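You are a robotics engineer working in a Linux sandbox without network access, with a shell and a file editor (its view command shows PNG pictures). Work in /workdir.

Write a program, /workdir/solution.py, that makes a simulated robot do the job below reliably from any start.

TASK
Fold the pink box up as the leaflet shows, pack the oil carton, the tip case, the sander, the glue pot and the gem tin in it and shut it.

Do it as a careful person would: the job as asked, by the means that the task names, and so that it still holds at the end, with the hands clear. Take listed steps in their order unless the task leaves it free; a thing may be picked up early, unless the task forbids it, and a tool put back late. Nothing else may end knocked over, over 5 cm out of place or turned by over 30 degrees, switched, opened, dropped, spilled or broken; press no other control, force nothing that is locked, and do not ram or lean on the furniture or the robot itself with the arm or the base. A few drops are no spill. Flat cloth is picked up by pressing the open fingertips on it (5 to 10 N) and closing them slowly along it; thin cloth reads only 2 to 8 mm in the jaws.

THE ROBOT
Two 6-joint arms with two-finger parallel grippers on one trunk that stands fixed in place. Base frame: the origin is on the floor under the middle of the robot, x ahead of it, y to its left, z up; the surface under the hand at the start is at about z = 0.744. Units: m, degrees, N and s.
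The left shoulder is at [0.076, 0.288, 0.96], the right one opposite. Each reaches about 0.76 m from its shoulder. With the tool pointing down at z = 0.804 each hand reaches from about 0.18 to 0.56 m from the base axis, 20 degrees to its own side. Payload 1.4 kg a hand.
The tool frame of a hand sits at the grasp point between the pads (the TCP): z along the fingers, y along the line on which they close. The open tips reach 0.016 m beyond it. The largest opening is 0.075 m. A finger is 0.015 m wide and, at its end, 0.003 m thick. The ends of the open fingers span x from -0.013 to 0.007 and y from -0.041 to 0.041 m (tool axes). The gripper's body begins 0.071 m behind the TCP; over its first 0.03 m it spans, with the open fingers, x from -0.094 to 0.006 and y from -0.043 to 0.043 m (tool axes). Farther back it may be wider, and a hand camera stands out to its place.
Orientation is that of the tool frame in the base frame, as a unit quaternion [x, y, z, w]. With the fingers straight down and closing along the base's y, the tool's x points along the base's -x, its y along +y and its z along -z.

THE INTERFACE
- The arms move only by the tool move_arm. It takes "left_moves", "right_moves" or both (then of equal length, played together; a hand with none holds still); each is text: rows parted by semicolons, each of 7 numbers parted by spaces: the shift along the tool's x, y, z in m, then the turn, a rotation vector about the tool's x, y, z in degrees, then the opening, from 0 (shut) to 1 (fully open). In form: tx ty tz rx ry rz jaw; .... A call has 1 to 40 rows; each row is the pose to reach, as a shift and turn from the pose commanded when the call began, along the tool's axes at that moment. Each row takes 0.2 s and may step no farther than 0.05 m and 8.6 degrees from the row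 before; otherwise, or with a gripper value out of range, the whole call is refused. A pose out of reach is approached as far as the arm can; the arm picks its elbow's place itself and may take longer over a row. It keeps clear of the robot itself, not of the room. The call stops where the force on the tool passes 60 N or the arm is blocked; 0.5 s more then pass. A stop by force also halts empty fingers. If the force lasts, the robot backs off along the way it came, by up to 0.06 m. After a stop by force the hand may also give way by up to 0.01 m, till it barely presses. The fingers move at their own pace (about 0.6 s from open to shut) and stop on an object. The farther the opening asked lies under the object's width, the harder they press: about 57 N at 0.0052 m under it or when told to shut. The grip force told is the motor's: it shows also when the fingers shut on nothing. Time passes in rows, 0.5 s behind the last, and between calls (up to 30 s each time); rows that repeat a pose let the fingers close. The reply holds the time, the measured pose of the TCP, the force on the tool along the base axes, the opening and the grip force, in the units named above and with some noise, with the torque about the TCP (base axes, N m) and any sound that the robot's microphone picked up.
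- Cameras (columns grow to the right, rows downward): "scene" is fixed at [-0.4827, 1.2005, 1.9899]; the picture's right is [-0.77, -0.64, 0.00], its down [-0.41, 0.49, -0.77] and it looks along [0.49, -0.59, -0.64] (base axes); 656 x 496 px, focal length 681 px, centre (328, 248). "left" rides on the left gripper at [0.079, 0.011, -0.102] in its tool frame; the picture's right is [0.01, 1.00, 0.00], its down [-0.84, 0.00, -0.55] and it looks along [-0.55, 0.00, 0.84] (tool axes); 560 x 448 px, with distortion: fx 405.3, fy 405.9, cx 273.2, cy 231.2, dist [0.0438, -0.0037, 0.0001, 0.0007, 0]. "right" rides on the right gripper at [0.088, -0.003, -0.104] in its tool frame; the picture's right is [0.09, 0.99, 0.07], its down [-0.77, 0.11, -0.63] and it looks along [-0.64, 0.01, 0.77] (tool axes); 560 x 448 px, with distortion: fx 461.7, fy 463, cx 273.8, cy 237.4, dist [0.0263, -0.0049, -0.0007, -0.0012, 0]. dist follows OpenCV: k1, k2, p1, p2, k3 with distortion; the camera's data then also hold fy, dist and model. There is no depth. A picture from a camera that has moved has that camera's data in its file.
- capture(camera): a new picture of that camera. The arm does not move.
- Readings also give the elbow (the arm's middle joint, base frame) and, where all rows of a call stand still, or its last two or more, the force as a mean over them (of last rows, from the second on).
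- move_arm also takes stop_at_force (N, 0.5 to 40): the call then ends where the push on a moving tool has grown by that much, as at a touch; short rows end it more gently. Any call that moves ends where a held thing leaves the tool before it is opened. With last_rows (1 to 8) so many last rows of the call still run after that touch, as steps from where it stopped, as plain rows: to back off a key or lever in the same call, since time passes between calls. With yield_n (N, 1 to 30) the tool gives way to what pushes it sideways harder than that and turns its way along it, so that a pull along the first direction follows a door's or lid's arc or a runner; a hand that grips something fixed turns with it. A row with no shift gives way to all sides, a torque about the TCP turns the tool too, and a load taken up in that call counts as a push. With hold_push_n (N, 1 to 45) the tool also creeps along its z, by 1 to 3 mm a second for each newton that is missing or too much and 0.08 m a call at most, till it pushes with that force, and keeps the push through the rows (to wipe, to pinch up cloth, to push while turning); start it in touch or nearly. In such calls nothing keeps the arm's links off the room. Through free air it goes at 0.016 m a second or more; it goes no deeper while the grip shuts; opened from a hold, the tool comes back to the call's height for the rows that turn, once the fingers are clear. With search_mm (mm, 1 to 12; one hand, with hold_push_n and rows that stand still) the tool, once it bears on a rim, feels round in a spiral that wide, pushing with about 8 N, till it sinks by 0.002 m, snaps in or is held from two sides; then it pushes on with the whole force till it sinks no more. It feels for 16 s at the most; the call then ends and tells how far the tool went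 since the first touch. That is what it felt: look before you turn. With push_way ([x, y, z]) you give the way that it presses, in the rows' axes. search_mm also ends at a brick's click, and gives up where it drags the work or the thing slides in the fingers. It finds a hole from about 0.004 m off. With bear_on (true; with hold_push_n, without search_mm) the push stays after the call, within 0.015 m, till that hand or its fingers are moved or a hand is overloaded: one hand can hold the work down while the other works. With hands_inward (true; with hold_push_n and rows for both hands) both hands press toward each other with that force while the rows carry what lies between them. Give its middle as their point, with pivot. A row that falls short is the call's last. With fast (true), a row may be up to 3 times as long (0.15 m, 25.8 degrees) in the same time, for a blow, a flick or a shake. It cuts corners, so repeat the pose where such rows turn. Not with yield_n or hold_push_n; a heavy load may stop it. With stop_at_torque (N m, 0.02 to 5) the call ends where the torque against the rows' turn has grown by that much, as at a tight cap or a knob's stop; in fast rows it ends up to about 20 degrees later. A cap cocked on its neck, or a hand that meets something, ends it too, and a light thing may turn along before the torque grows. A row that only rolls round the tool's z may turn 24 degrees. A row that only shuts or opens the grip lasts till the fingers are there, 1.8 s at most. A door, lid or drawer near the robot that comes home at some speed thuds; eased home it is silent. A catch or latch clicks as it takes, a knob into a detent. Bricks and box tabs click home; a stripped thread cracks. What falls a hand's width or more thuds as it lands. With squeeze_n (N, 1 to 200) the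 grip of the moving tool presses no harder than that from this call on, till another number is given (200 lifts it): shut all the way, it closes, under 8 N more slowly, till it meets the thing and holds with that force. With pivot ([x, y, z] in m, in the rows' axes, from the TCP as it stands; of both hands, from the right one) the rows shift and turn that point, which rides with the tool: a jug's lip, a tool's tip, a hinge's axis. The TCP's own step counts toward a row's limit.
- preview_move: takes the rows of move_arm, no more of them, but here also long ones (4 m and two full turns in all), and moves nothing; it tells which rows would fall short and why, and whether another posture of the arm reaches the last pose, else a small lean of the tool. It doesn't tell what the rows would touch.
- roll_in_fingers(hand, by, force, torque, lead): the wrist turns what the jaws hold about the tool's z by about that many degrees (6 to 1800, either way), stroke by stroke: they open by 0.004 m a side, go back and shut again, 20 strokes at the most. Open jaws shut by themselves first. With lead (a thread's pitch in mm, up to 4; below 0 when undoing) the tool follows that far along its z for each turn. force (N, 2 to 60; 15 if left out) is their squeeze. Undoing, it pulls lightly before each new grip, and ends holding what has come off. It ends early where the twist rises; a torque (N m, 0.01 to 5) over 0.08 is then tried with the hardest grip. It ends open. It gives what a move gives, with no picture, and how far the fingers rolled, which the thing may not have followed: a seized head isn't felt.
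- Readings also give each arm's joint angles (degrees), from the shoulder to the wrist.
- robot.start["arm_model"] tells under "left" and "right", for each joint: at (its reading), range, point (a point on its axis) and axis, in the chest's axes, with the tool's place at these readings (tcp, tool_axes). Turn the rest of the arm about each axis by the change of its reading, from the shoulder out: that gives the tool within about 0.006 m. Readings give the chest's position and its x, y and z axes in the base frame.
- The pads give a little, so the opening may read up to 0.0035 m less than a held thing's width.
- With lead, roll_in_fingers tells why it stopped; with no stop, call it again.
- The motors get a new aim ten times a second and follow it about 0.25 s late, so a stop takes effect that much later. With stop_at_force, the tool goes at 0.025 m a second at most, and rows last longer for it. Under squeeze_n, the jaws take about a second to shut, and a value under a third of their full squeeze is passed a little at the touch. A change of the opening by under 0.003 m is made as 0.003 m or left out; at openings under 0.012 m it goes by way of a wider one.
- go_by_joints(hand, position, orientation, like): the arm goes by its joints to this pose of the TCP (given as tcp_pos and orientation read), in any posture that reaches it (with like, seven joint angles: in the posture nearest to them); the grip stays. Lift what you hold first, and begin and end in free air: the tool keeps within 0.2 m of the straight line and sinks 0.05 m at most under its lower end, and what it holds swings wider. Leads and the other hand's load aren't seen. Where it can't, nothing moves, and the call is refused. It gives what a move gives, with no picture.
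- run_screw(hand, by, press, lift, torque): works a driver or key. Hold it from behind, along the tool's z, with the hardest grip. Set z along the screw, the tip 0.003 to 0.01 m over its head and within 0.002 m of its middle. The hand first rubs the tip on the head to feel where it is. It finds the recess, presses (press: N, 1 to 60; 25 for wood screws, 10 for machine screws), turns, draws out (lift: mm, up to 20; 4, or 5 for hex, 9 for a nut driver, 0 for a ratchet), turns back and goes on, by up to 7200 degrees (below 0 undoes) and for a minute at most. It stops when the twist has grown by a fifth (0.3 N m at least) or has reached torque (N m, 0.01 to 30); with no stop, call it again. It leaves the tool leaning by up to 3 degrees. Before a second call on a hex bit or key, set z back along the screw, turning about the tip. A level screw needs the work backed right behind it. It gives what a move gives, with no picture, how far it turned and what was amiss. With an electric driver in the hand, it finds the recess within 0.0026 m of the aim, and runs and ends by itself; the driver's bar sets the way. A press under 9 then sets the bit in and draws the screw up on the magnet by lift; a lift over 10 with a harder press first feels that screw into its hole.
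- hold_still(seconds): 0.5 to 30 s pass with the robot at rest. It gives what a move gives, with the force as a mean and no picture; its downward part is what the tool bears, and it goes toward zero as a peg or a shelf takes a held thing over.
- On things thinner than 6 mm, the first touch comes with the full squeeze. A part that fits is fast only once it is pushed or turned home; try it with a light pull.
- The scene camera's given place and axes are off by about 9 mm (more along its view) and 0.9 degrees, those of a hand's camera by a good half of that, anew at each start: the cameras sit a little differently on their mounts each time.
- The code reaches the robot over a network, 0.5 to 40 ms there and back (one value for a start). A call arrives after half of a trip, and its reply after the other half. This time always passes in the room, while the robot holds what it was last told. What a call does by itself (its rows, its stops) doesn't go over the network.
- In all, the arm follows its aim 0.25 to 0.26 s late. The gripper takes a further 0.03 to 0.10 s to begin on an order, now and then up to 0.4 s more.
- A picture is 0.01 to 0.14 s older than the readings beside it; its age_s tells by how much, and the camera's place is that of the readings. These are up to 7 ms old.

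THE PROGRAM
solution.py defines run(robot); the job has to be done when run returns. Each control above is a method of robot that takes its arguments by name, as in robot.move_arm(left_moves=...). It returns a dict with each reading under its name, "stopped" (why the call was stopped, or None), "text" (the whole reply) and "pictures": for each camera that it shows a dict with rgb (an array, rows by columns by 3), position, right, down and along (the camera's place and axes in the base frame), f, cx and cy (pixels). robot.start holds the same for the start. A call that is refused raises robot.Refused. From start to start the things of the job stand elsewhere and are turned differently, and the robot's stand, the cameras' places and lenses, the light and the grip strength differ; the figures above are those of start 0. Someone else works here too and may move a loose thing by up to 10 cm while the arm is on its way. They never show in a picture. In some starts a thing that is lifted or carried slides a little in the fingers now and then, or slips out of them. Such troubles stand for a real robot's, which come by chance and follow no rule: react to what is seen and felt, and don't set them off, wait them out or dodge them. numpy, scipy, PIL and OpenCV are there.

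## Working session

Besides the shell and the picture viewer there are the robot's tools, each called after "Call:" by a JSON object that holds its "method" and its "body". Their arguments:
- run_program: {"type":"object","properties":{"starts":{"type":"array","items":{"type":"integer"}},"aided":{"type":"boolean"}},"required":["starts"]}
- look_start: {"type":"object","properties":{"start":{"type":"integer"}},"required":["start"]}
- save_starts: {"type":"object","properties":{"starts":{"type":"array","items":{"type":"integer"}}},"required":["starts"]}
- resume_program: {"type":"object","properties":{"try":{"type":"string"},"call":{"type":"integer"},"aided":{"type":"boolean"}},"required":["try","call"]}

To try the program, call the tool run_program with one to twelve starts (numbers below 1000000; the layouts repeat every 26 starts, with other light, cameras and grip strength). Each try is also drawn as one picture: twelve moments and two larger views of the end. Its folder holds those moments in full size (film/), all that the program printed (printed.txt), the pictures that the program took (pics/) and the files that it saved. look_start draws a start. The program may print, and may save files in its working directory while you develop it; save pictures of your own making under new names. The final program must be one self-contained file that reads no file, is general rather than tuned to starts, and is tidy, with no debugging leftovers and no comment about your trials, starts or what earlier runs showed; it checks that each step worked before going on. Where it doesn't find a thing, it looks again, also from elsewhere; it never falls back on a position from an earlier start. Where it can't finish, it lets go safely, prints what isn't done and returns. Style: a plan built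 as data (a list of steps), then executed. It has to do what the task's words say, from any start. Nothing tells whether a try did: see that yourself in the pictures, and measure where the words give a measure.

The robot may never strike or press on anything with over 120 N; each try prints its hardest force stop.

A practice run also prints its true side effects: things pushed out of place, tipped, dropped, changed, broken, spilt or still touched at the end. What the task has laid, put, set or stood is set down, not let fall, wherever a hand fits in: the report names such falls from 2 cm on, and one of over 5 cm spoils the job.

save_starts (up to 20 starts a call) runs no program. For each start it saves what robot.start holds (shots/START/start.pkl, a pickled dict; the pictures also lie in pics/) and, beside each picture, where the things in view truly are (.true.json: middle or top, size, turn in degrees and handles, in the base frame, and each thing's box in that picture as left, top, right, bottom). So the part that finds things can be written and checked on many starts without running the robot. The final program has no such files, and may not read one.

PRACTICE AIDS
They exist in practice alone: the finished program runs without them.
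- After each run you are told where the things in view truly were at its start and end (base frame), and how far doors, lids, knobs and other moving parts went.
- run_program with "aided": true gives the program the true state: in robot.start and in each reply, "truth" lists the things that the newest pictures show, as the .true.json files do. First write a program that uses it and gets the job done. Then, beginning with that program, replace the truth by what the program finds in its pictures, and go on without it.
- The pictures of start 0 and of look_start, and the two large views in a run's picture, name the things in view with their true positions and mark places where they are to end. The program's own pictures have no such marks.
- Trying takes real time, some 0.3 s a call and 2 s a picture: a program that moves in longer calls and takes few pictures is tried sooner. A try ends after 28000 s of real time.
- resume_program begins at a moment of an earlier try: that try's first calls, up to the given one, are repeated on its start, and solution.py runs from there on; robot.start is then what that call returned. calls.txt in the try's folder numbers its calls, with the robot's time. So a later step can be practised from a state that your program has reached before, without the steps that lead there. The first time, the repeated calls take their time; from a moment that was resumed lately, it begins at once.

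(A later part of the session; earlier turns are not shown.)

```bash
cd /workdir && cat src/f_view.py src/g_eyes.py src/h_find.py
```

```text
def lineage(name):
    return [name, *lineage(PANELS[name].parent)] if name else []


class View:
    """A picture freed of distortion, with its camera's pose and the arm's readings at that moment."""

    def __init__(self, camera, picture, q):
        self.camera, self.q = camera, q
        self.focal = np.array([picture["f"], picture.get("fy", picture["f"])])
        self.centre = np.array([picture["cx"], picture["cy"]])
        matrix = np.vstack([np.c_[np.diag(self.focal), self.centre], Z])
        self.rgb = cv2.undistort(np.asarray(picture["rgb"], np.uint8), matrix, np.array(picture.get("dist", [0.0] * 5)))
        self.logs = np.log(cv2.GaussianBlur(self.rgb.astype(np.float32), (0, 0), 0.8) + 12)
        red, green, blue = self.logs.transpose(2, 0, 1)
        self.pink = np.minimum((red + blue) / 2 - green, 0.7 * (red - green) + 0.02)
        self.free = np.zeros(self.pink.shape, np.uint8)  # 1 where no part of the robot is in the way
        self.free[9:-9, 9:-9] = 1
        self.place = self.axes = self.card = None

    def depths(self, points):
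        return (points - self.place) @ self.axes[:, 2]

    def pixels(self, points):
        local = (points - self.place) @ self.axes
        return local[..., :2] / np.maximum(local[..., 2:], 0.01) * self.focal + self.centre

    def on_level(self, pixels, height):
        """Where the rays of these pixels come to a height."""
        rays = ((pixels - self.centre) / self.focal) @ self.axes[:, :2].T + self.axes[:, 2]
        return self.place + rays * (height - self.place[2]) / np.minimum(rays[..., 2:], -0.01)

    @staticmethod
    def sample(image, pixels, order=0):
        return map_coordinates(image, [pixels[..., 1], pixels[..., 0]], order=order)

    def hide(self, balls):
        """Leave out what an arm covers."""
        depths, middles, radii = self.depths(balls), self.pixels(balls), 1.15 * Arm.RADII + 0.003
        ring = rot(Z, np.arange(0, 360, 30))[:, :2, 0]
        for group in Arm.GROUPS:
            rims = [middles[k] + ring * self.focal * radii[k] / depths[k] for k in group if depths[k] > 1.5 * radii[k]]
            if rims:
                cv2.fillConvexPoly(self.free, cv2.convexHull(np.vstack(rims).astype(np.int32)), 0)

    def face(self, box, name):
        """Offset from a panel's middle plane to the face that this camera sees."""
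        turn, shift = box.frame(name)
        return np.sign((self.place - shift) @ turn[:, 2]) * CARD / 2 * Z

    def render(self, box, shrink=1):
        """Picture of the box: each face bears its panel's number, cut edges and the room 0."""
        def remoteness(name):
            covered = name == "floor" or "front ear" in name and box.angles["inner wall"] > 45
            return covered + np.linalg.norm(box.place(name, PANELS[name].outline.mean(0)) - self.place)

        image = np.zeros(np.array(self.pink.shape) // shrink, np.uint8)
        for name in sorted(PANELS, key=remoteness, reverse=True):
            (turn, shift), face, (ends, out) = box.frame(name), self.face(box, name), CUTS[name]
            ends = ends[(((self.place - shift) @ turn - ends[:, 0]) * out).sum(1) > 0]
            rims = np.concatenate([ends + face, ends[:, ::-1] - face], 1)
            for shapes, number in ((rims, 0), ([PANELS[name].outline + face], list(PANELS).index(name) + 1)):
                corners = (self.pixels(box.place(name, shapes)) + 0.5) / shrink - 0.5
                cv2.fillPoly(image, list((corners * 16).astype(np.int32)), number, shift=4)
        return image

    def from_above(self, image, xs, ys, height):
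        """What a picture shows of a level plane: one row for each x, one column for each y."""
        pixels = self.pixels(np.stack(np.meshgrid(xs, ys, height, indexing="ij"), -1)[:, :, 0]).astype(np.float32)
        return cv2.remap(image, pixels, None, cv2.INTER_LINEAR)

    @cached_property
    def votes(self):
        return cv2.resize(self.card * self.free, None, fx=0.5, fy=0.5, interpolation=cv2.INTER_AREA)

    def agreement(self, box):
        """How many more of the pixels on the box's faces are pink than are not."""
        return self.votes[self.render(box, 2) > 0].sum()

    def edges(self, box):
        """The box's edge points that should show: panel names, flat coordinates, and normals in the picture."""
        image, found = self.render(box), []
        for number, (name, panel) in enumerate(PANELS.items(), 1):
            flat, out = panel.border[0] + self.face(box, name), panel.border[1]
            at, beyond, along = self.pixels(box.place(name, [flat, flat + out / 1000, flat + np.cross(out, Z) / 1000]))
            normals = unit(along - at) @ [[0, 1], [-1, 0]]
            normals *= np.sign(((beyond - at) * normals).sum(1, keepdims=True))
            shows = (self.sample(image, at - 2 * normals) == number) & (self.sample(self.free, at) > 0)
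            shows &= (self.sample(image, at + 1.5 * normals) == 0) | (self.sample(image, at + 2.5 * normals) == 0)
            found += [(name, flat[shows], normals[shows])] if shows.any() else []
        return found

    def nearest_edge(self, at, normals, reach):
        """How far along each normal (pixels) the pink ends; not a number where it doesn't."""
        steps = np.arange(-reach - 1.5, reach + 1.6, 0.5)
        line = at[:, None] + normals[:, None] * steps[:, None]
        card, free = self.sample(self.card, line, 1), self.sample(self.free, line)
        drop = (card[:, :-6] - card[:, 6:] + card[:, 2:-4] - card[:, 4:-2]) * free[:, :-6] * free[:, 6:]
        best = np.argmax(drop * np.exp(-0.7 * (steps[3:-3] / reach) ** 2), 1)
        return np.where(drop[np.arange(len(best)), best] > 0.6, steps[3:-3][best], np.nan)


def screws(axes, points):
    """Motions that turn about these axes, as shift of the origin and turn."""
    return np.c_[np.cross(points, axes), axes]


class Eyes:
    """Takes pictures and fits the box to them. Each fit also improves what is known of the cameras.

    A camera's errors: six joint offsets (rad), shift (m) and turn (rad) on its mount, shift of
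    the arm's foot, and the width (pixels) by which pink bleeds over an edge."""

    CAMERAS = (*HANDS, "scene")
    ENOUGH = 0.45  # share of the edges that a good fit explains
    HAND_ERRORS = np.r_[0.015, 0.02, 0.02, 0.035, 0.035, 0.035, [0.004] * 3, [0.006] * 3, [0.004] * 3, 0.5]
    SCENE_ERRORS = np.r_[[0.001] * 6, [0.008] * 3, [0.01] * 3, [0.001] * 3, 0.5]
    JITTER = np.r_[0.0015, 0.002, 0.002, 0.004, 0.004, 0.004, [0.0003] * 3, [0.0005] * 6, 0.3]  # anew in each picture

    def __init__(self, rig):
        self.rig, self.mount = rig, {}
        for camera in self.CAMERAS:
            picture = rig.robot.start["pictures"][camera]
            place, axes = rig.reading(camera) if camera in HANDS else (np.zeros(3), np.eye(3))
            lens = unrotvec(rotvec(np.array([picture["right"], picture["down"], picture["along"]]).T))
            self.mount[camera] = (picture["position"] - place) @ axes, axes.T @ lens
        self.known = np.r_[np.zeros(48), TABLE]  # the cameras' errors, then the table's height
        self.weights = np.diag(np.r_[self.HAND_ERRORS, self.HAND_ERRORS, self.SCENE_ERRORS, 0.008] ** -2)
        self.level = {}  # for each camera, the pinkness that parts card from table

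    def errors(self, camera):
        return slice(16 * self.CAMERAS.index(camera), 16 * self.CAMERAS.index(camera) + 16)

    def seat(self, view, errors):
        """Give a view the pose that these errors mean; return the motion that each of them makes."""
        place, axes, joints = np.zeros(3), np.eye(3), np.zeros((6, 6))
        if view.camera in HANDS:
            arm, q = self.rig.arm[view.camera], view.q + np.degrees(errors[:6])
            (place, axes), joints = arm.forward(q), screws(*arm.hinges(q))
            place = place - arm.shift
        shift, turn = self.mount[view.camera]
        view.place, view.axes = place + errors[12:15] + axes @ (shift + errors[6:9]), axes @ unrotvec(errors[9:12]) @ turn
        return np.vstack([joints, np.c_[axes.T, np.zeros((3, 3))], screws(axes.T, view.place), np.eye(3, 6)])

    def take(self, camera):
        rig = self.rig
        picture = rig.robot.capture(camera=camera)["pictures"][camera]
        view = View(camera, picture, rig.joints(camera) if camera in HANDS else None)
        self.seat(view, self.known[self.errors(camera)])
        for h in HANDS:
            view.hide(rig.arm[h].balls(rig.joints(h) + rig.offset[h], rig.gap(h) / OPENING))
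        self.tint(view)
        return view

    def tint(self, view):
        """Mark a view's pixels from 1 for card to -1 for anything else."""
        level = self.level.get(view.camera)
        if level is None:
            x, y = grid(np.arange(0.3, 0.8, 0.01), np.arange(-0.4, 0.5, 0.01))
            pixels = view.pixels(np.c_[x, y, np.full(len(x), self.known[-1])])
            values = view.sample(view.pink, pixels)[view.sample(view.free, pixels) > 0]
            level = np.percentile(values, 20) + 0.06 if len(values) else 0.06
        view.card = np.clip((view.pink - level) / 0.06, -1, 1).astype(np.float32)

    def see_fingertips(self, hand, views):
        """Correct a camera's seat by where its pictures show the tips of the open fingers."""
        view, mount = copy(views[0]), slice(self.errors(hand).start + 6, self.errors(hand).start + 12)
        brightest = np.exp(np.max([v.logs.mean(2) for v in views], 0))

        def expected(errors, z=0.016):
            view.place, view.axes = self.mount[hand][0] + errors[:3], unrotvec(errors[3:]) @ self.mount[hand][1]
            return view.pixels(np.array([[0.0055, side * 0.0397, z] for side in (1, -1)]))

        seen, span = [], np.arange(-40, 40, 0.5)
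        for at, root in zip(expected(self.known[mount]), expected(self.known[mount], 0)):
            window = at + span[:, None, None] * unit(at - root) + span[:, None] * (unit(at - root) @ [[0, 1], [-1, 0]])
            shades = view.sample(brightest, window, 1)
            parts = cv2.connectedComponents(np.uint8(shades < np.percentile(shades, [1, 70]).mean()))[1]
            finger = parts == np.bincount(parts[0], parts[0] > 0).argmax()
            top = np.flatnonzero(finger.sum(1) > 2).max(initial=0)
            if not (6 < top < len(span) - 3 and 0 < finger[top - 6].sum() < 36):
                return
            seen += list(window[top, round(np.flatnonzero(finger[top - 6]).mean())])
        rows = np.zeros((4, len(self.known)))
        rows[:, mount] = approx_fprime(self.known[mount], lambda errors: expected(errors).ravel(), 1e-5)
        self.weights += rows.T @ rows
        self.known += np.linalg.solve(self.weights, rows.T @ (seen - expected(self.known[mount]).ravel()))

    def learn_levels(self, views, box):
        for camera in {view.camera for view in views}:
            inside, outside = [], []
            for view in (view for view in views if view.camera == camera):
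                near = cv2.blur((view.render(box) > 0).astype(np.float32), (9, 9))
                around = cv2.dilate(near, np.ones((25, 25))) > 0.01
                inside += list(view.pink[(near > 0.99) & (view.free > 0)][::7])
                outside += list(view.pink[around & (near < 0.01) & (view.free > 0)][::3])
            if min(len(inside), len(outside)) > 200:
                self.level[camera] = 0.55 * np.percentile(inside, 25) + 0.45 * np.percentile(outside, 70)

    @staticmethod
    def likeliest(views, boxes):
        return max(boxes, key=lambda box: sum(view.agreement(box) for view in views))

    def scan(self, views, box, name):
        return self.likeliest(views, [box] + [box.folded({name: angle}) for angle in range(0, 101, 10)])

    def search(self, views, box, names):
        """Move the box and the named creases until its faces cover the most pink."""
        steps = np.diag([0.002, 0.002, 1] + [2] * len(names))
        pairs = [steps[3 + k] - steps[3 + names.index(PANELS[name].parent)]
                 for k, name in enumerate(names) if PANELS[name].parent in names]
        for size in (8, 4, 2, 1):
            for name in names if size > 2 else ():
                box = self.scan(views, box, name)
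            for _ in range(4):
                before = box
                for step in (*steps, *pairs):
                    tries = [box.nudged(sign * size * step, names) for sign in (1, -1)]
                    box = self.likeliest(views, [box] + [b for b in tries if b.possible(names)])
                if box is before:
                    break
        return box

    def fit(self, views, box, names=(), reaches=(10, 6, 4, 3)):
        """Lay the box's edges on those in the views. Returns it and the share of edge points that fit."""
        start = np.r_[self.known, np.zeros(3 + len(names) + 16 * len(views))]
        prior = block_diag(self.weights, np.diag(np.r_[0.02, 0.02, 5.0, [6] * len(names), np.tile(self.JITTER, len(views))] ** -2))
        state, own = start.copy(), 52 + len(names)

        def current():
            return replace(box, origin=np.r_[box.origin[:2], state[48] + CARD / 2]).nudged(state[49:own], names)

        for reach in reaches:
            now, rows, misses = current(), [np.zeros((0, len(state)))], [np.zeros(0)]
            creases = {n: screws([now.frame(n)[0] @ PANELS[n].hinge], now.place(n, PANELS[n].crease))[0] for n in names}
            for k, view in enumerate(views):
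                lasting, passing = self.errors(view.camera), slice(own + 16 * k, own + 16 * k + 16)
                errors = state[lasting] + state[passing]
                motions = np.zeros((len(state), 7))
                motions[lasting] = motions[passing] = block_diag(-self.seat(view, errors), 1)
                motions[48:51, :3] = Z, X, Y
                motions[51, :6] = np.radians(screws([Z], now.origin))
                for name, flat, normals in view.edges(now):
                    for i, crease in enumerate(names):
                        motions[52 + i, :6] = np.radians(creases[crease]) * (crease in lineage(name))
                    points = now.place(name, flat)
                    at = view.pixels(points)
                    slope = ((view.pixels(points[:, None] + 1e-4 * np.eye(3)) - at[:, None]) * normals[:, None]).sum(2) / 1e-4
                    rows.append(np.c_[slope, np.cross(points, slope), np.ones(len(at))] @ motions.T)
                    misses.append(view.nearest_edge(at + errors[15] * normals, normals, reach))
            rows, misses = np.vstack(rows), np.concatenate(misses)
            count, rows, misses = len(rows), rows[np.isfinite(misses)], misses[np.isfinite(misses)]
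            step = np.zeros(len(state))
            for scale in (reach, reach / 2, reach / 3, reach / 4):
                trust = 3 / reach ** 2 / (1 + ((misses - rows @ step) / scale) ** 2)
                weights = prior + rows.T @ (trust[:, None] * rows)
                step = np.linalg.solve(weights, rows.T @ (trust * misses) + prior @ (start - state))
            state += step
        share = (np.abs(misses - rows @ step) < 1.5).sum() / max(count, 40)
        if share > self.ENOUGH:
            self.known, self.weights = state[:49], np.linalg.inv(np.linalg.inv(weights)[:49, :49])
            for h in HANDS:
                errors = self.known[self.errors(h)]
                self.rig.offset[h], self.rig.arm[h].shift = np.degrees(errors[:6]), errors[12:15]
        return current(), share


CELL = 0.004
XS, YS = np.arange(-0.05, 1, CELL), np.arange(-0.7, 0.8, CELL)  # the map of the table
IN_REACH = np.outer(abs(XS - 0.46) < 0.28, abs(YS) < 0.55)


def table_map(views, images, height):
    """Mean of what the views show of a level plane; 0 where none sees it."""
    sums, counts = np.sum([[view.from_above(np.float32(layer * view.free), XS, YS, height) for layer in (image, 1)]
                           for view, image in zip(views, images)], 0)
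    return sums / np.maximum(counts, 1)


def match_outline(votes, outlines, turns):
    """Place and turn at which flat outlines best cover a map's votes, and the mean contrast there."""
    half, found = int(max(np.linalg.norm(o, axis=1).max() for o in outlines) / CELL) + 5, []
    for turn in turns:
        inside = np.zeros((2 * half + 1, 2 * half + 1), np.float32)
        for outline in outlines:
            cv2.fillPoly(inside, [np.int32(((outline @ rot(Z, turn).T)[:, 1::-1] / CELL + half).round())], 1)
        around = cv2.dilate(inside, np.ones((9, 9))) - inside
        score = cv2.filter2D(votes, -1, inside / inside.sum() - around / around.sum())
        i, k = np.unravel_index(score.argmax(), score.shape)
        found.append((score[i, k], XS[i], YS[k], turn))
    return max(found)


def find_blank(views, table):
    votes = table_map(views, [view.card for view in views], table)
    score, x, y, turn = match_outline(votes, [panel.outline for panel in PANELS.values()], range(-180, 180, 4))
    return Box(np.array([x, y, table + CARD / 2]), turn) if score > 0.5 else None


def find_board(views, table):
    """The blue-grey board, as a block as high as the goods on it."""
    images = []
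    for view in views:
        blue = view.logs[..., 2] - view.logs[..., 0]
        wood = np.nanpercentile(view.from_above(np.where(view.free, blue, np.nan), XS[90:200], YS[60:280], table), 30)
        images.append(np.clip((blue - wood - 0.3) / 0.15, -1, 1))
    votes, corners = table_map(views, images, table + BOARD) * IN_REACH, np.array([X + Y, Y - X, -X - Y, X - Y])
    (score, x, y, turn), size = max((match_outline(votes, [corners * size], range(0, 180, 3)), size)
                                    for size in ([length, 0.058, 0] for length in (0.138, 0.148, 0.158)))
    size = np.add(size, [0.003, 0.003, 0])
    return Block(rot(Z, turn), np.array([x, y, table]), -size, size + (BOARD + GOOD) * Z) if score > 0.5 else None


def find_towel(views, box):
    """The pink heap to the right of the blank, if there is one."""
    pink = table_map(views, [view.card for view in views], box.origin[2]) > 0.3
    heaps = cv2.findContours(cv2.morphologyEx(np.uint8(pink), cv2.MORPH_OPEN, np.ones((5, 5))),
                             cv2.RETR_EXTERNAL, cv2.CHAIN_APPROX_SIMPLE)[0]
    for heap in sorted(heaps, key=cv2.contourArea, reverse=True):
        (x, y), size, turn = cv2.minAreaRect(np.float32(np.c_[XS[heap[:, 0, 1]], YS[heap[:, 0, 0]]]))
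        if min(size) > 0.08 and x > 0.3 and y < box.origin[1] - 0.15:
            half = np.r_[size, 0] / 2
            return {"towel": Block(rot(Z, turn), np.array([x, y, box.origin[2]]), -half, half + 0.03 * Z)}
    return {}


def find_leaflet(views, table):
    """The leaflet's sheet and foot, found by its three rows of four pink drawings."""
    x, y, turn = grid(np.arange(0.38, 0.8, 0.008), np.arange(0.2, 0.85, 0.008), range(-30, 31, 5))
    lean, (across, up) = rot(Y, 28), grid(0.101 * np.arange(-1.5, 2), [0.048, 0.135, 0.222])
    spots = np.c_[0 * up, across, up] + np.array([0 * Y, 0.05 * Y, -0.05 * Y, 0.045 * Z, -0.045 * Z])[:, None]
    places, score = np.c_[x, y, 0 * x + table], 0
    for view in views:
        pixels = view.pixels(np.einsum("nij,skj->snki", rot(Z, turn) @ lean, spots) + places[:, None])
        pink = view.sample(cv2.blur(view.pink, (5, 5)), pixels)
        contrast = np.clip(pink[0] - np.sort(pink[1:], 0)[2], -0.05, 0.05) * view.sample(view.free, pixels[0])
        score = score + contrast.mean(1)
    best = np.argmax(score)
    if score[best] < 0.015:
        return None
    frame, low = rot(Z, turn[best]), np.array([0, -0.21, 0])
    return {"leaflet": Block(frame @ lean, places[best], low, np.array([0.01, 0.21, 0.3])),
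            "leaflet's foot": Block(frame, places[best], low, np.array([0.195, 0.21, 0.01]))}


@dataclass
class Good:
    """A thing to pack: the middle of its underside, the heading of its length, its length and its width."""

    at: np.ndarray
    turn: float
    length: float
    width: float

    @property
    def round(self):
        return self.length == self.width

    @property
    def block(self):
        half = np.array([self.length, self.width, 0]) / 2 * (0.9 if self.round else 1)
        return Block(rot(Z, self.turn), self.at, -half, half + GOOD * Z)


BOARD, GOOD = 0.007, 0.017  # heights of the board and of the goods
CUBOIDS = {  # length, width, and how a pixel's log colours tell the thing
    "oil carton": (0.070, 0.030, lambda r, g, b: (g - r > 0.3) & (g - b > 0.22)),
    "tip case": (0.068, 0.034, lambda r, g, b: (b - g > 0.33) & (b - r > 0.5)),
    "sander": (0.060, 0.025, lambda r, g, b: (r - g > 0.36) & (g - b > 0.38)),
}
TINS = ("glue pot", "gem tin")


def find_cuboid(view, name, floor):
    """A coloured thing's footprint is where its outline, taken at its top and at its foot, overlaps."""
    length, width, coloured = CUBOIDS[name]
    mask = cv2.morphologyEx(np.uint8(coloured(*view.logs.transpose(2, 0, 1))) & view.free, cv2.MORPH_OPEN, np.ones((2, 2)))
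    found = []
    for contour in cv2.findContours(cv2.morphologyEx(mask, cv2.MORPH_CLOSE, np.ones((7, 7))),
                                    cv2.RETR_EXTERNAL, cv2.CHAIN_APPROX_SIMPLE)[0]:
        hull = cv2.convexHull(contour)[:, 0]
        height = floor(view.on_level(hull.mean(0), TABLE + GOOD))
        top, foot = (np.float32(view.on_level(hull, z)[:, :2] * 1000) for z in (height + GOOD, height))
        area, common = cv2.intersectConvexConvex(top, foot) if len(hull) > 3 else (0, None)
        if area > 500:
            a, b, c, _ = cv2.boxPoints(cv2.minAreaRect(common)) / 1000
            short, long = sorted((b - a, c - b), key=np.linalg.norm)
            good = Good(np.r_[(a + c) / 2, height], heading(long), np.linalg.norm(long), np.linalg.norm(short))
            found.append((max(abs(good.length - length) / 0.015, abs(good.width - width) / 0.01), good))
    miss, good = min(found, key=lambda pair: pair[0], default=(1, None))
    return good if miss < 1 else None


def find_tins(view, near, floor):
    """The round things: white labels with a darker rim all round, black or golden."""
    span = np.arange(-0.22, 0.22, 0.001)
    logs, free = (view.from_above(image, near[0] + span, near[1] + span, floor(near) + GOOD) for image in (view.logs, view.free))
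    white = cv2.blur(cv2.morphologyEx(logs.min(2), cv2.MORPH_CLOSE, np.ones((3, 3))), (2, 2))
    ring = rot(Z, np.arange(0, 360, 22.5))[:, :2, 0]

    def around(image, radius):
        return np.array([np.roll(image, np.int32((way * radius).round()), (0, 1)) for way in ring])

    drop = np.maximum(around(white, 8), around(white, 11)) - np.min([around(white, r) for r in (14, 16, 18)], 0)
    score = np.sort(np.clip(drop, 0, 0.8), 0)[:8].mean(0) * around(free, 19).min(0)
    found = []
    while score.max() > 0.25 and len(found) < 2:
        i, k = np.unravel_index(score.argmax(), score.shape)
        radius = np.hypot(*np.ogrid[-i:len(span) - i, -k:len(span) - k])
        score[radius < 25] = 0
        label = (radius < 19) & (white > np.median(white[radius < 11]) - 0.2)
        at = np.r_[near[:2] + span[0] + np.argwhere(label).mean(0) / 1000, floor(near) + GOOD]
        at = view.on_level(view.pixels(at), floor(at) + GOOD) - GOOD * Z
        yellow = logs[..., 0] - logs[..., 2]
        golden = np.percentile(yellow[radius < 22], 90) - np.median(yellow[label]) > 0.3
        found.append((TINS[int(golden)], Good(at, 0, 0.035, 0.035)))
    return dict(found[::-1])


def find_goods(view, near, floor):
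    goods = {name: find_cuboid(view, name, floor) for name in CUBOIDS} | find_tins(view, near, floor)
    return {name: good for name, good in goods.items() if good}
```

```bash
cd /workdir && cat src/i_strokes.py src/j_job.py
```

```text
LEANS = np.array([(azimuth, tilt) for tilt in (0, 10, 20, 30, 38, 45, 52, 58, 65, 72)
                  for azimuth in np.linspace(-180, 180, min(1 + tilt // 2, 18), endpoint=False)])
FRONT = ("front wall", "wall top", "inner wall")
BACK = ("back wall", "lid")
FRONT_EARS = ("left front ear", "right front ear")
LOCKED = FRONT + FRONT_EARS + ("left side", "right side")


def leaning(lean, yaw):
    """Tool axes for an index into LEANS and a turn about the upright."""
    azimuth, tilt = LEANS[lean].T
    return attitude(azimuth, tilt, yaw - azimuth)


def backed(aim, distance=0.055):
    return aim.shifted(-distance * aim.axes[..., 2])


@dataclass
class Grip:
    """Places (flat coordinates, mm) at which to take a panel by its faces, and the fingers' headings in it."""

    panel: str
    spots: list
    way: float
    spread: float = 40
    touches: tuple = ()

    def candidates(self):
        spot, turn, flip = grid(range(len(self.spots)), np.arange(-self.spread, self.spread + 1, 10), (1, -1))
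        z, y = rot(Z, self.way + turn) @ X, np.outer(flip, Z)
        return np.array(self.spots)[spot] / 1000, np.stack([np.cross(y, z), y, z], -1), (turn / 80) ** 2 + 0.03 * spot


def side_grip(side, places=(0, 15, -15)):
    return Grip(side + " side", [(u, SIGN[side] * 119, 0) for u in places], -90 * SIGN[side],
                touches=(side + " front ear", side + " back ear"))


def front_grip(hand):
    return Grip("front wall", [(-103, SIGN[hand] * v, 3) for v in (52, 30, 0)], 0, 60, FRONT + FRONT_EARS)


def tab_grip(name):
    if name == "flap":
        return Grip(name, [(281, v, 0) for v in (0, 30, -30, 55, -55)], 180, 70, ("lid",))
    sign = SIGN[name.split()[0]]
    if "wing" in name:
        return Grip(name, [(230, sign * 117, 0)], -140 * sign, 50, ("lid",))
    return Grip(name, [(114 * PANELS[name].way[0], sign * 124, 0)], -90 * sign)


def gripping(hand, boxes, grip, jaws):
    """The fingers ride with a panel; they come and leave along themselves."""
    flat, local, cost = grip.candidates()
    aims = [Aim(box.place(grip.panel, flat), box.frame(grip.panel)[0] @ local, jaw) for box, jaw in zip(boxes, jaws)]
    for end in (0, -1):
        aims[end] = backed(aims[end]) if aims[end].jaw else aims[end]
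    return Stroke(hand, aims, cost, (grip.panel, *grip.touches))


def clamping(hand, boxes, grip, weight):
    """Hold the box by a wall and bear down on it."""
    stroke = gripping(hand, boxes, grip, [0.45] * 2 + [0] * (len(boxes) - 2))
    stroke.aims[3:] = [replace(aim, force=-weight * Z) for aim in stroke.aims[3:]]
    return stroke


def pinning(hand, box, count, weight, spots, panel="floor"):
    """Press down on a level panel with shut fingertips."""
    spot, lean, yaw = grid(range(len(spots)), range(len(LEANS)), range(-180, 180, 30))
    aim = Aim(box.place(panel, np.array(spots) / 1000)[spot] + CARD / 2 * Z, leaning(lean, yaw), 0, -weight * Z)
    aims = [aim.shifted(0.07 * Z), aim.shifted(0.012 * Z), replace(aim, force=-3 * Z)] + [aim] * (count - 3)
    below = [name for name in PANELS if box.frame(name)[0][2, 2] > 0.96 or panel == "lid"]
    return Stroke(hand, aims, 0.3 * (LEANS[lean, 1] / 100) ** 2, tuple(below))


def sliding(hand, boxes):
    """Open fingertips press on the flat blank and take it along."""
    azimuth, tilt, roll = grid(range(-180, 180, 10), (0, 10, 20, 30, 45), (0, 180))
    aims = [Aim(box.place("floor", [0.04, 0, CARD / 2]), attitude(azimuth + box.turn, tilt, roll), 1, -12 * Z) for box in boxes]
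    for k, height in ((0, 0.07), (1, 0.012), (-2, 0.012), (-1, 0.07)):
        aims[k] = aims[k].shifted(height * Z)
    return Stroke(hand, aims, (tilt / 100) ** 2, tuple(PANELS))


def sweeping(hand, boxes, panel, spots, forces, gaps, turns=(0,), touches=()):
    """Shut fingers push on a panel's outer face, or stay a gap off it."""
    spot, lean, yaw, turn = grid(range(len(spots)), range(len(LEANS)), range(-180, 180, 20), turns)
    flat, outline, (x, z, radius) = np.array(spots)[spot] / 1000, PANELS[panel].outline, Arm.FINGER.T
    balls = np.vstack([np.c_[x, side * (radius - 0.001), z] for side in (1, -1)]) - TIP
    aims, worst = [], 0
    for share, box, force, gap in zip(np.linspace(0, 1, len(boxes)), boxes, forces, gaps):
        frame, axes = box.frame(panel)[0], leaning(lean, yaw + share * turn)
        local = balls @ np.swapaxes(axes, 1, 2) @ frame + flat[:, None]
        over = ((local > outline.min(0) - 0.002) & (local < outline.max(0) + 0.002))[..., :2].all(-1)
        off = np.where(over, local[..., 2] + np.tile(radius, 2), 0).max(1) + CARD / 2
        aims.append(Aim(box.place(panel, flat - np.outer(off + gap, Z)), axes, 0, force * frame[:, 2]))
        worst = np.maximum(worst, off)
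    return Stroke(hand, aims, (worst / 0.04) ** 2 + abs(turn) / 600 + 0.03 * spot, (panel, *touches))


def crimping(hand, boxes, name, rows, radius):
    """Open fingers astride a tab's parent push the tab over, then pinch both together.

    Each row: the room (mm) left to the tab and to the parent (none for the pinch), the push,
    and the turn by which the finger behind the parent leads."""
    panel, (flat, local, cost) = PANELS[name], tab_grip(name).candidates()
    flat = flat - np.outer((flat - panel.crease) @ panel.way, panel.way)
    z = np.arange(16, -44, -2)
    edges = (np.r_[np.c_[0 * z + 6, 0 * z, z], np.c_[0.82 * z - 21, 0 * z, z]] / 1000 - TIP) @ np.swapaxes(local, 1, 2)
    along, extent = (edges + flat[:, None]) @ panel.hinge, panel.outline @ panel.hinge
    lead, aims = np.where((along > extent.min()) & (along < extent.max()), edges @ panel.way, 1).min(1), []
    for box, (room, slack, push, turn) in zip(boxes, rows):
        frame, turned = box.frame(panel.parent)[0], rot(panel.hinge, -turn)
        inward, up = riding([box.angles[name]], [radius], room / 1000 + CARD / 2)[0]
        gap = (up + CARD / 2 + slack / 1000) / turned[2, 2] if slack else 0
        at = flat - inward * panel.way + (up if gap else CARD) * Z - (np.outer(lead, panel.way) + gap / 2 * Z) @ turned.T
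        aims.append(Aim(box.place(panel.parent, at), frame @ turned @ local, gap / OPENING, -push * frame @ panel.way))
    aims[0], aims[-1] = backed(aims[0]), backed(aims[-1])
    return Stroke(hand, aims, cost, (name, panel.parent))


def riding(angles, lengths, off=1.5):
    """Side view of a chain of folded panels: the place behind its end, and the way that folds it further."""
    totals = np.radians(np.cumsum(angles))
    normal = np.array([np.sin(totals[-1]), np.cos(totals[-1])])
    return np.array([-np.cos(totals), np.sin(totals)]) @ lengths - off * normal, normal


@dataclass
class Row:
    """A fingertip's place (mm) and push (N), inward and up from one of the floor's creases."""

    place: tuple
    tilt: float
    gap: float = 0
    push: tuple = (0, 0)
    finger: int = -1  # -1 for the outer one, 1 for the inner


def across(hand, box, name, rows, touches, leans, yaws=(0,), places=(0,)):
    """The hand works square to one of the floor's creases, with the jaws opening across it."""
    along, lean, yaw, flip = grid(places, leans, yaws, (90, -90))
    frame, aims = rot(Z, box.turn + heading(-PANELS[name].way)), []
    for row in rows:
        axes = frame @ rot(Z, yaw) @ rot(Y, -row.tilt) @ rot(X, lean) @ rot(Z, flip) @ DOWN
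        at = box.place("floor", PANELS[name].crease) + np.outer(along, frame[:, 1]) + frame[:, ::2] @ row.place / 1000
        inner = axes[..., 1] * np.sign(axes[..., 1] @ frame[:, 0])[:, None]
        aims.append(Aim(at - inner * row.finger * row.gap / 2000, axes, row.gap / 1000 / OPENING, frame[:, ::2] @ row.push))
    return Stroke(hand, aims, (lean / max(leans) / 2) ** 2 + (yaw / 40) ** 2 + (along / 0.08) ** 2, (name, "floor", *touches))


def viewing(hand, mount, target, azimuth, count=1, dip=60):
    """The hand's camera looks down at a target, toward an azimuth if it can."""
    lean, yaw, distance = grid(range(len(LEANS)), range(-180, 180, 20), (0.3, 0.35, 0.4))
    axes = leaning(lean, yaw)
    sight = axes @ mount[1] @ unit(Z - 0.15 * Y)
    cost = ((sight - attitude(azimuth, 90 - dip)[:, 2]) ** 2).sum(1) + abs(distance - 0.35)
    return Stroke(hand, [Aim(target - sight * distance[:, None], axes, 1, point=mount[0])] * count, cost, margin=0.04)


class Job:
    """What is known of the work, and the doings that all steps share."""

    def __init__(self, robot):
        self.rig = Rig(robot)
        self.eyes, self.planner = Eyes(self.rig), Planner(self.rig)
        self.box = Box(np.array([0.4, 0.15, TABLE]), 0)  # where to look first
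        self.front = None  # the table reaches at least this near to the robot
        self.achieved = set()

    @property
    def loose(self):
        """The creases that are bent, and not locked by the front wall's tabs."""
        locked = LOCKED if "front wall" in self.achieved else ()
        return [name for name, angle in self.box.angles.items() if abs(angle) > 3 and name not in locked]

    def choose(self, boxes, strokes):
        """Cost, route and ways of the best pair of candidates that the robot's own check allows."""
        for cost, ways in islice(self.planner.ranking(boxes, strokes), 7):
            route, price = self.planner.route({h: way[0] for h, way in ways.items()}, boxes[0])
            if price < 2 and self.rig.allows(route, ways):
                return cost, route, ways
        return np.inf, None, None

    def engage(self, choice):
        """Bring the hands to the beginnings of the chosen ways."""
        _, route, ways = choice
        if not ways:
            raise Failed("the hands find no room")
        self.rig.travel(route, {h: way[0] for h, way in ways.items()})
        return next(iter(ways)), *ways.values()

    def cheapest(self, drafts):
        return min((self.choose(*draft) for draft in drafts), key=lambda choice: choice[0])

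    def viewer(self, hand, target, count=1, swing=0, dip=60):
        return viewing(hand, self.eyes.mount[hand], target, swing - 50 * SIGN[hand], count, dip)

    def pictures(self, targets, swing=0, dip=60):
        self.engage(self.choose([self.box], [self.viewer(h, target, 1, swing, dip) for h, target in zip(HANDS, targets)]))
        return [self.eyes.take(camera) for camera in Eyes.CAMERAS]

    def adopt(self, box, share):
        if share > Eyes.ENOUGH:
            self.box, self.planner.table = box, box.origin[2] - CARD / 2
        return share > Eyes.ENOUGH

    def look(self, *creases):
        """Find the box's place and the angles of these creases, from elsewhere if need be."""
        views = []
        for swing in (0, 30, -30):
            views += self.pictures([self.box.rim.mean(0)] * 2, swing)
            box = self.eyes.search(views, self.box, creases)
            if self.adopt(*self.eyes.fit(views, box, sorted({*creases, *self.loose}))):
                return
        raise Failed("the box is not to be made out")

    def glance(self, *creases):
        """Follow a small shift of the box and the folding of these creases, with the hands where they are."""
        views, box = [self.eyes.take(camera) for camera in Eyes.CAMERAS], self.box
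        for name in creases:
            box = self.eyes.scan(views, box, name)
        if not self.adopt(*self.eyes.fit(views, box, sorted({*creases, *self.loose}), (20, 12, 8, 5, 3))):
            raise Failed("the box is not where it was")
        if np.abs(self.box.rim - box.rim).max() > 0.04:
            raise Failed("the box has moved")

    def stand(self, draft, station):
        """Choose how to do a move. If it can't be done well here, first shift the box toward the station."""
        choice = self.cheapest(draft(self.box, h) for h in HANDS)
        least, goal = choice[0] - 0.5, None
        for count, box in enumerate(self.planner.stations(self.box, station, self.front) if least > 0.5 else ()):
            cost = self.cheapest(draft(box, h) for h in HANDS)[0]
            if cost < least:
                least, goal = cost, box
            if least < 0.6 + 0.1 * count:
                break
        if goal:
            self.shift(goal)
            return self.cheapest(draft(self.box, h) for h in HANDS)
        return choice

    def shift(self, goal):
        """Move the box: by a side if one stands, else with fingertips on its floor."""
        path = self.planner.path(self.box, goal, self.front)[0]
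        boxes = [path[0]] * 2 + path + [path[-1]] * 2
        strokes = [gripping(h, boxes, side_grip(side), [0.45] * 2 + [0] * len(path) + [0.45] * 2)
                   for h in HANDS for side in HANDS if self.box.angles[side + " side"] > 60]
        hand, way, _ = self.engage(self.cheapest(
            (boxes, [stroke, self.viewer(OTHER[stroke.hand], self.box.origin, len(boxes))])
            for stroke in strokes or [sliding(h, boxes) for h in HANDS]))
        self.rig.move({hand: way[1:3]}, rows=4)
        self.rig.move({hand: [aim.shifted(0.004 * Z) if strokes else aim for aim in way[2:-2]]}, 0.06)
        self.rig.move({hand: way[-3:]}, rows=3)
        self.box = goal
        self.look()

    @contextmanager
    def holding(self, draft, station):
        """One hand holds the box while the other does a move. Gives that hand, its way and the holder's.

        The draft makes the box's states and both hands' strokes from a box and the working hand."""
        hand, way, hold = self.engage(self.stand(draft, station))
        planned = self.box
        self.rig.move({OTHER[hand]: hold[1:4]}, 0.06, 4)
        self.glance()
        way, hold = ([aim.carried(planned, self.box) for aim in aims] for aims in (way, hold))
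        yield hand, way, hold
        self.rig.move({OTHER[hand]: hold[2::-1]}, rows=3)

    def let_go(self):
        """Open what grips and draw both hands back along their fingers."""
        rig = self.rig
        rig.relax()
        rig.squeeze, top = 200, self.box.rim[:, 2].max() + 0.03
        opened = {h: replace(aim, jaw=min(1, aim.jaw + 0.25)) for h, aim in rig.aim.items()}
        with suppress(Failed):
            rig.move(opened, rows=3)
            rig.move({h: backed(aim, 0.06 * (aim.at[2] < top)) for h, aim in opened.items()})
        rig.relax()

    def expect(self, hand, least, most, complaint):
        if not least < self.rig.gap(hand) < most:
            raise Failed(complaint)

    def recover(self, subject):
        self.let_go()
        with suppress(Failed):
            if self.front is not None:
                self.look(*{subject} & set(PANELS))
```

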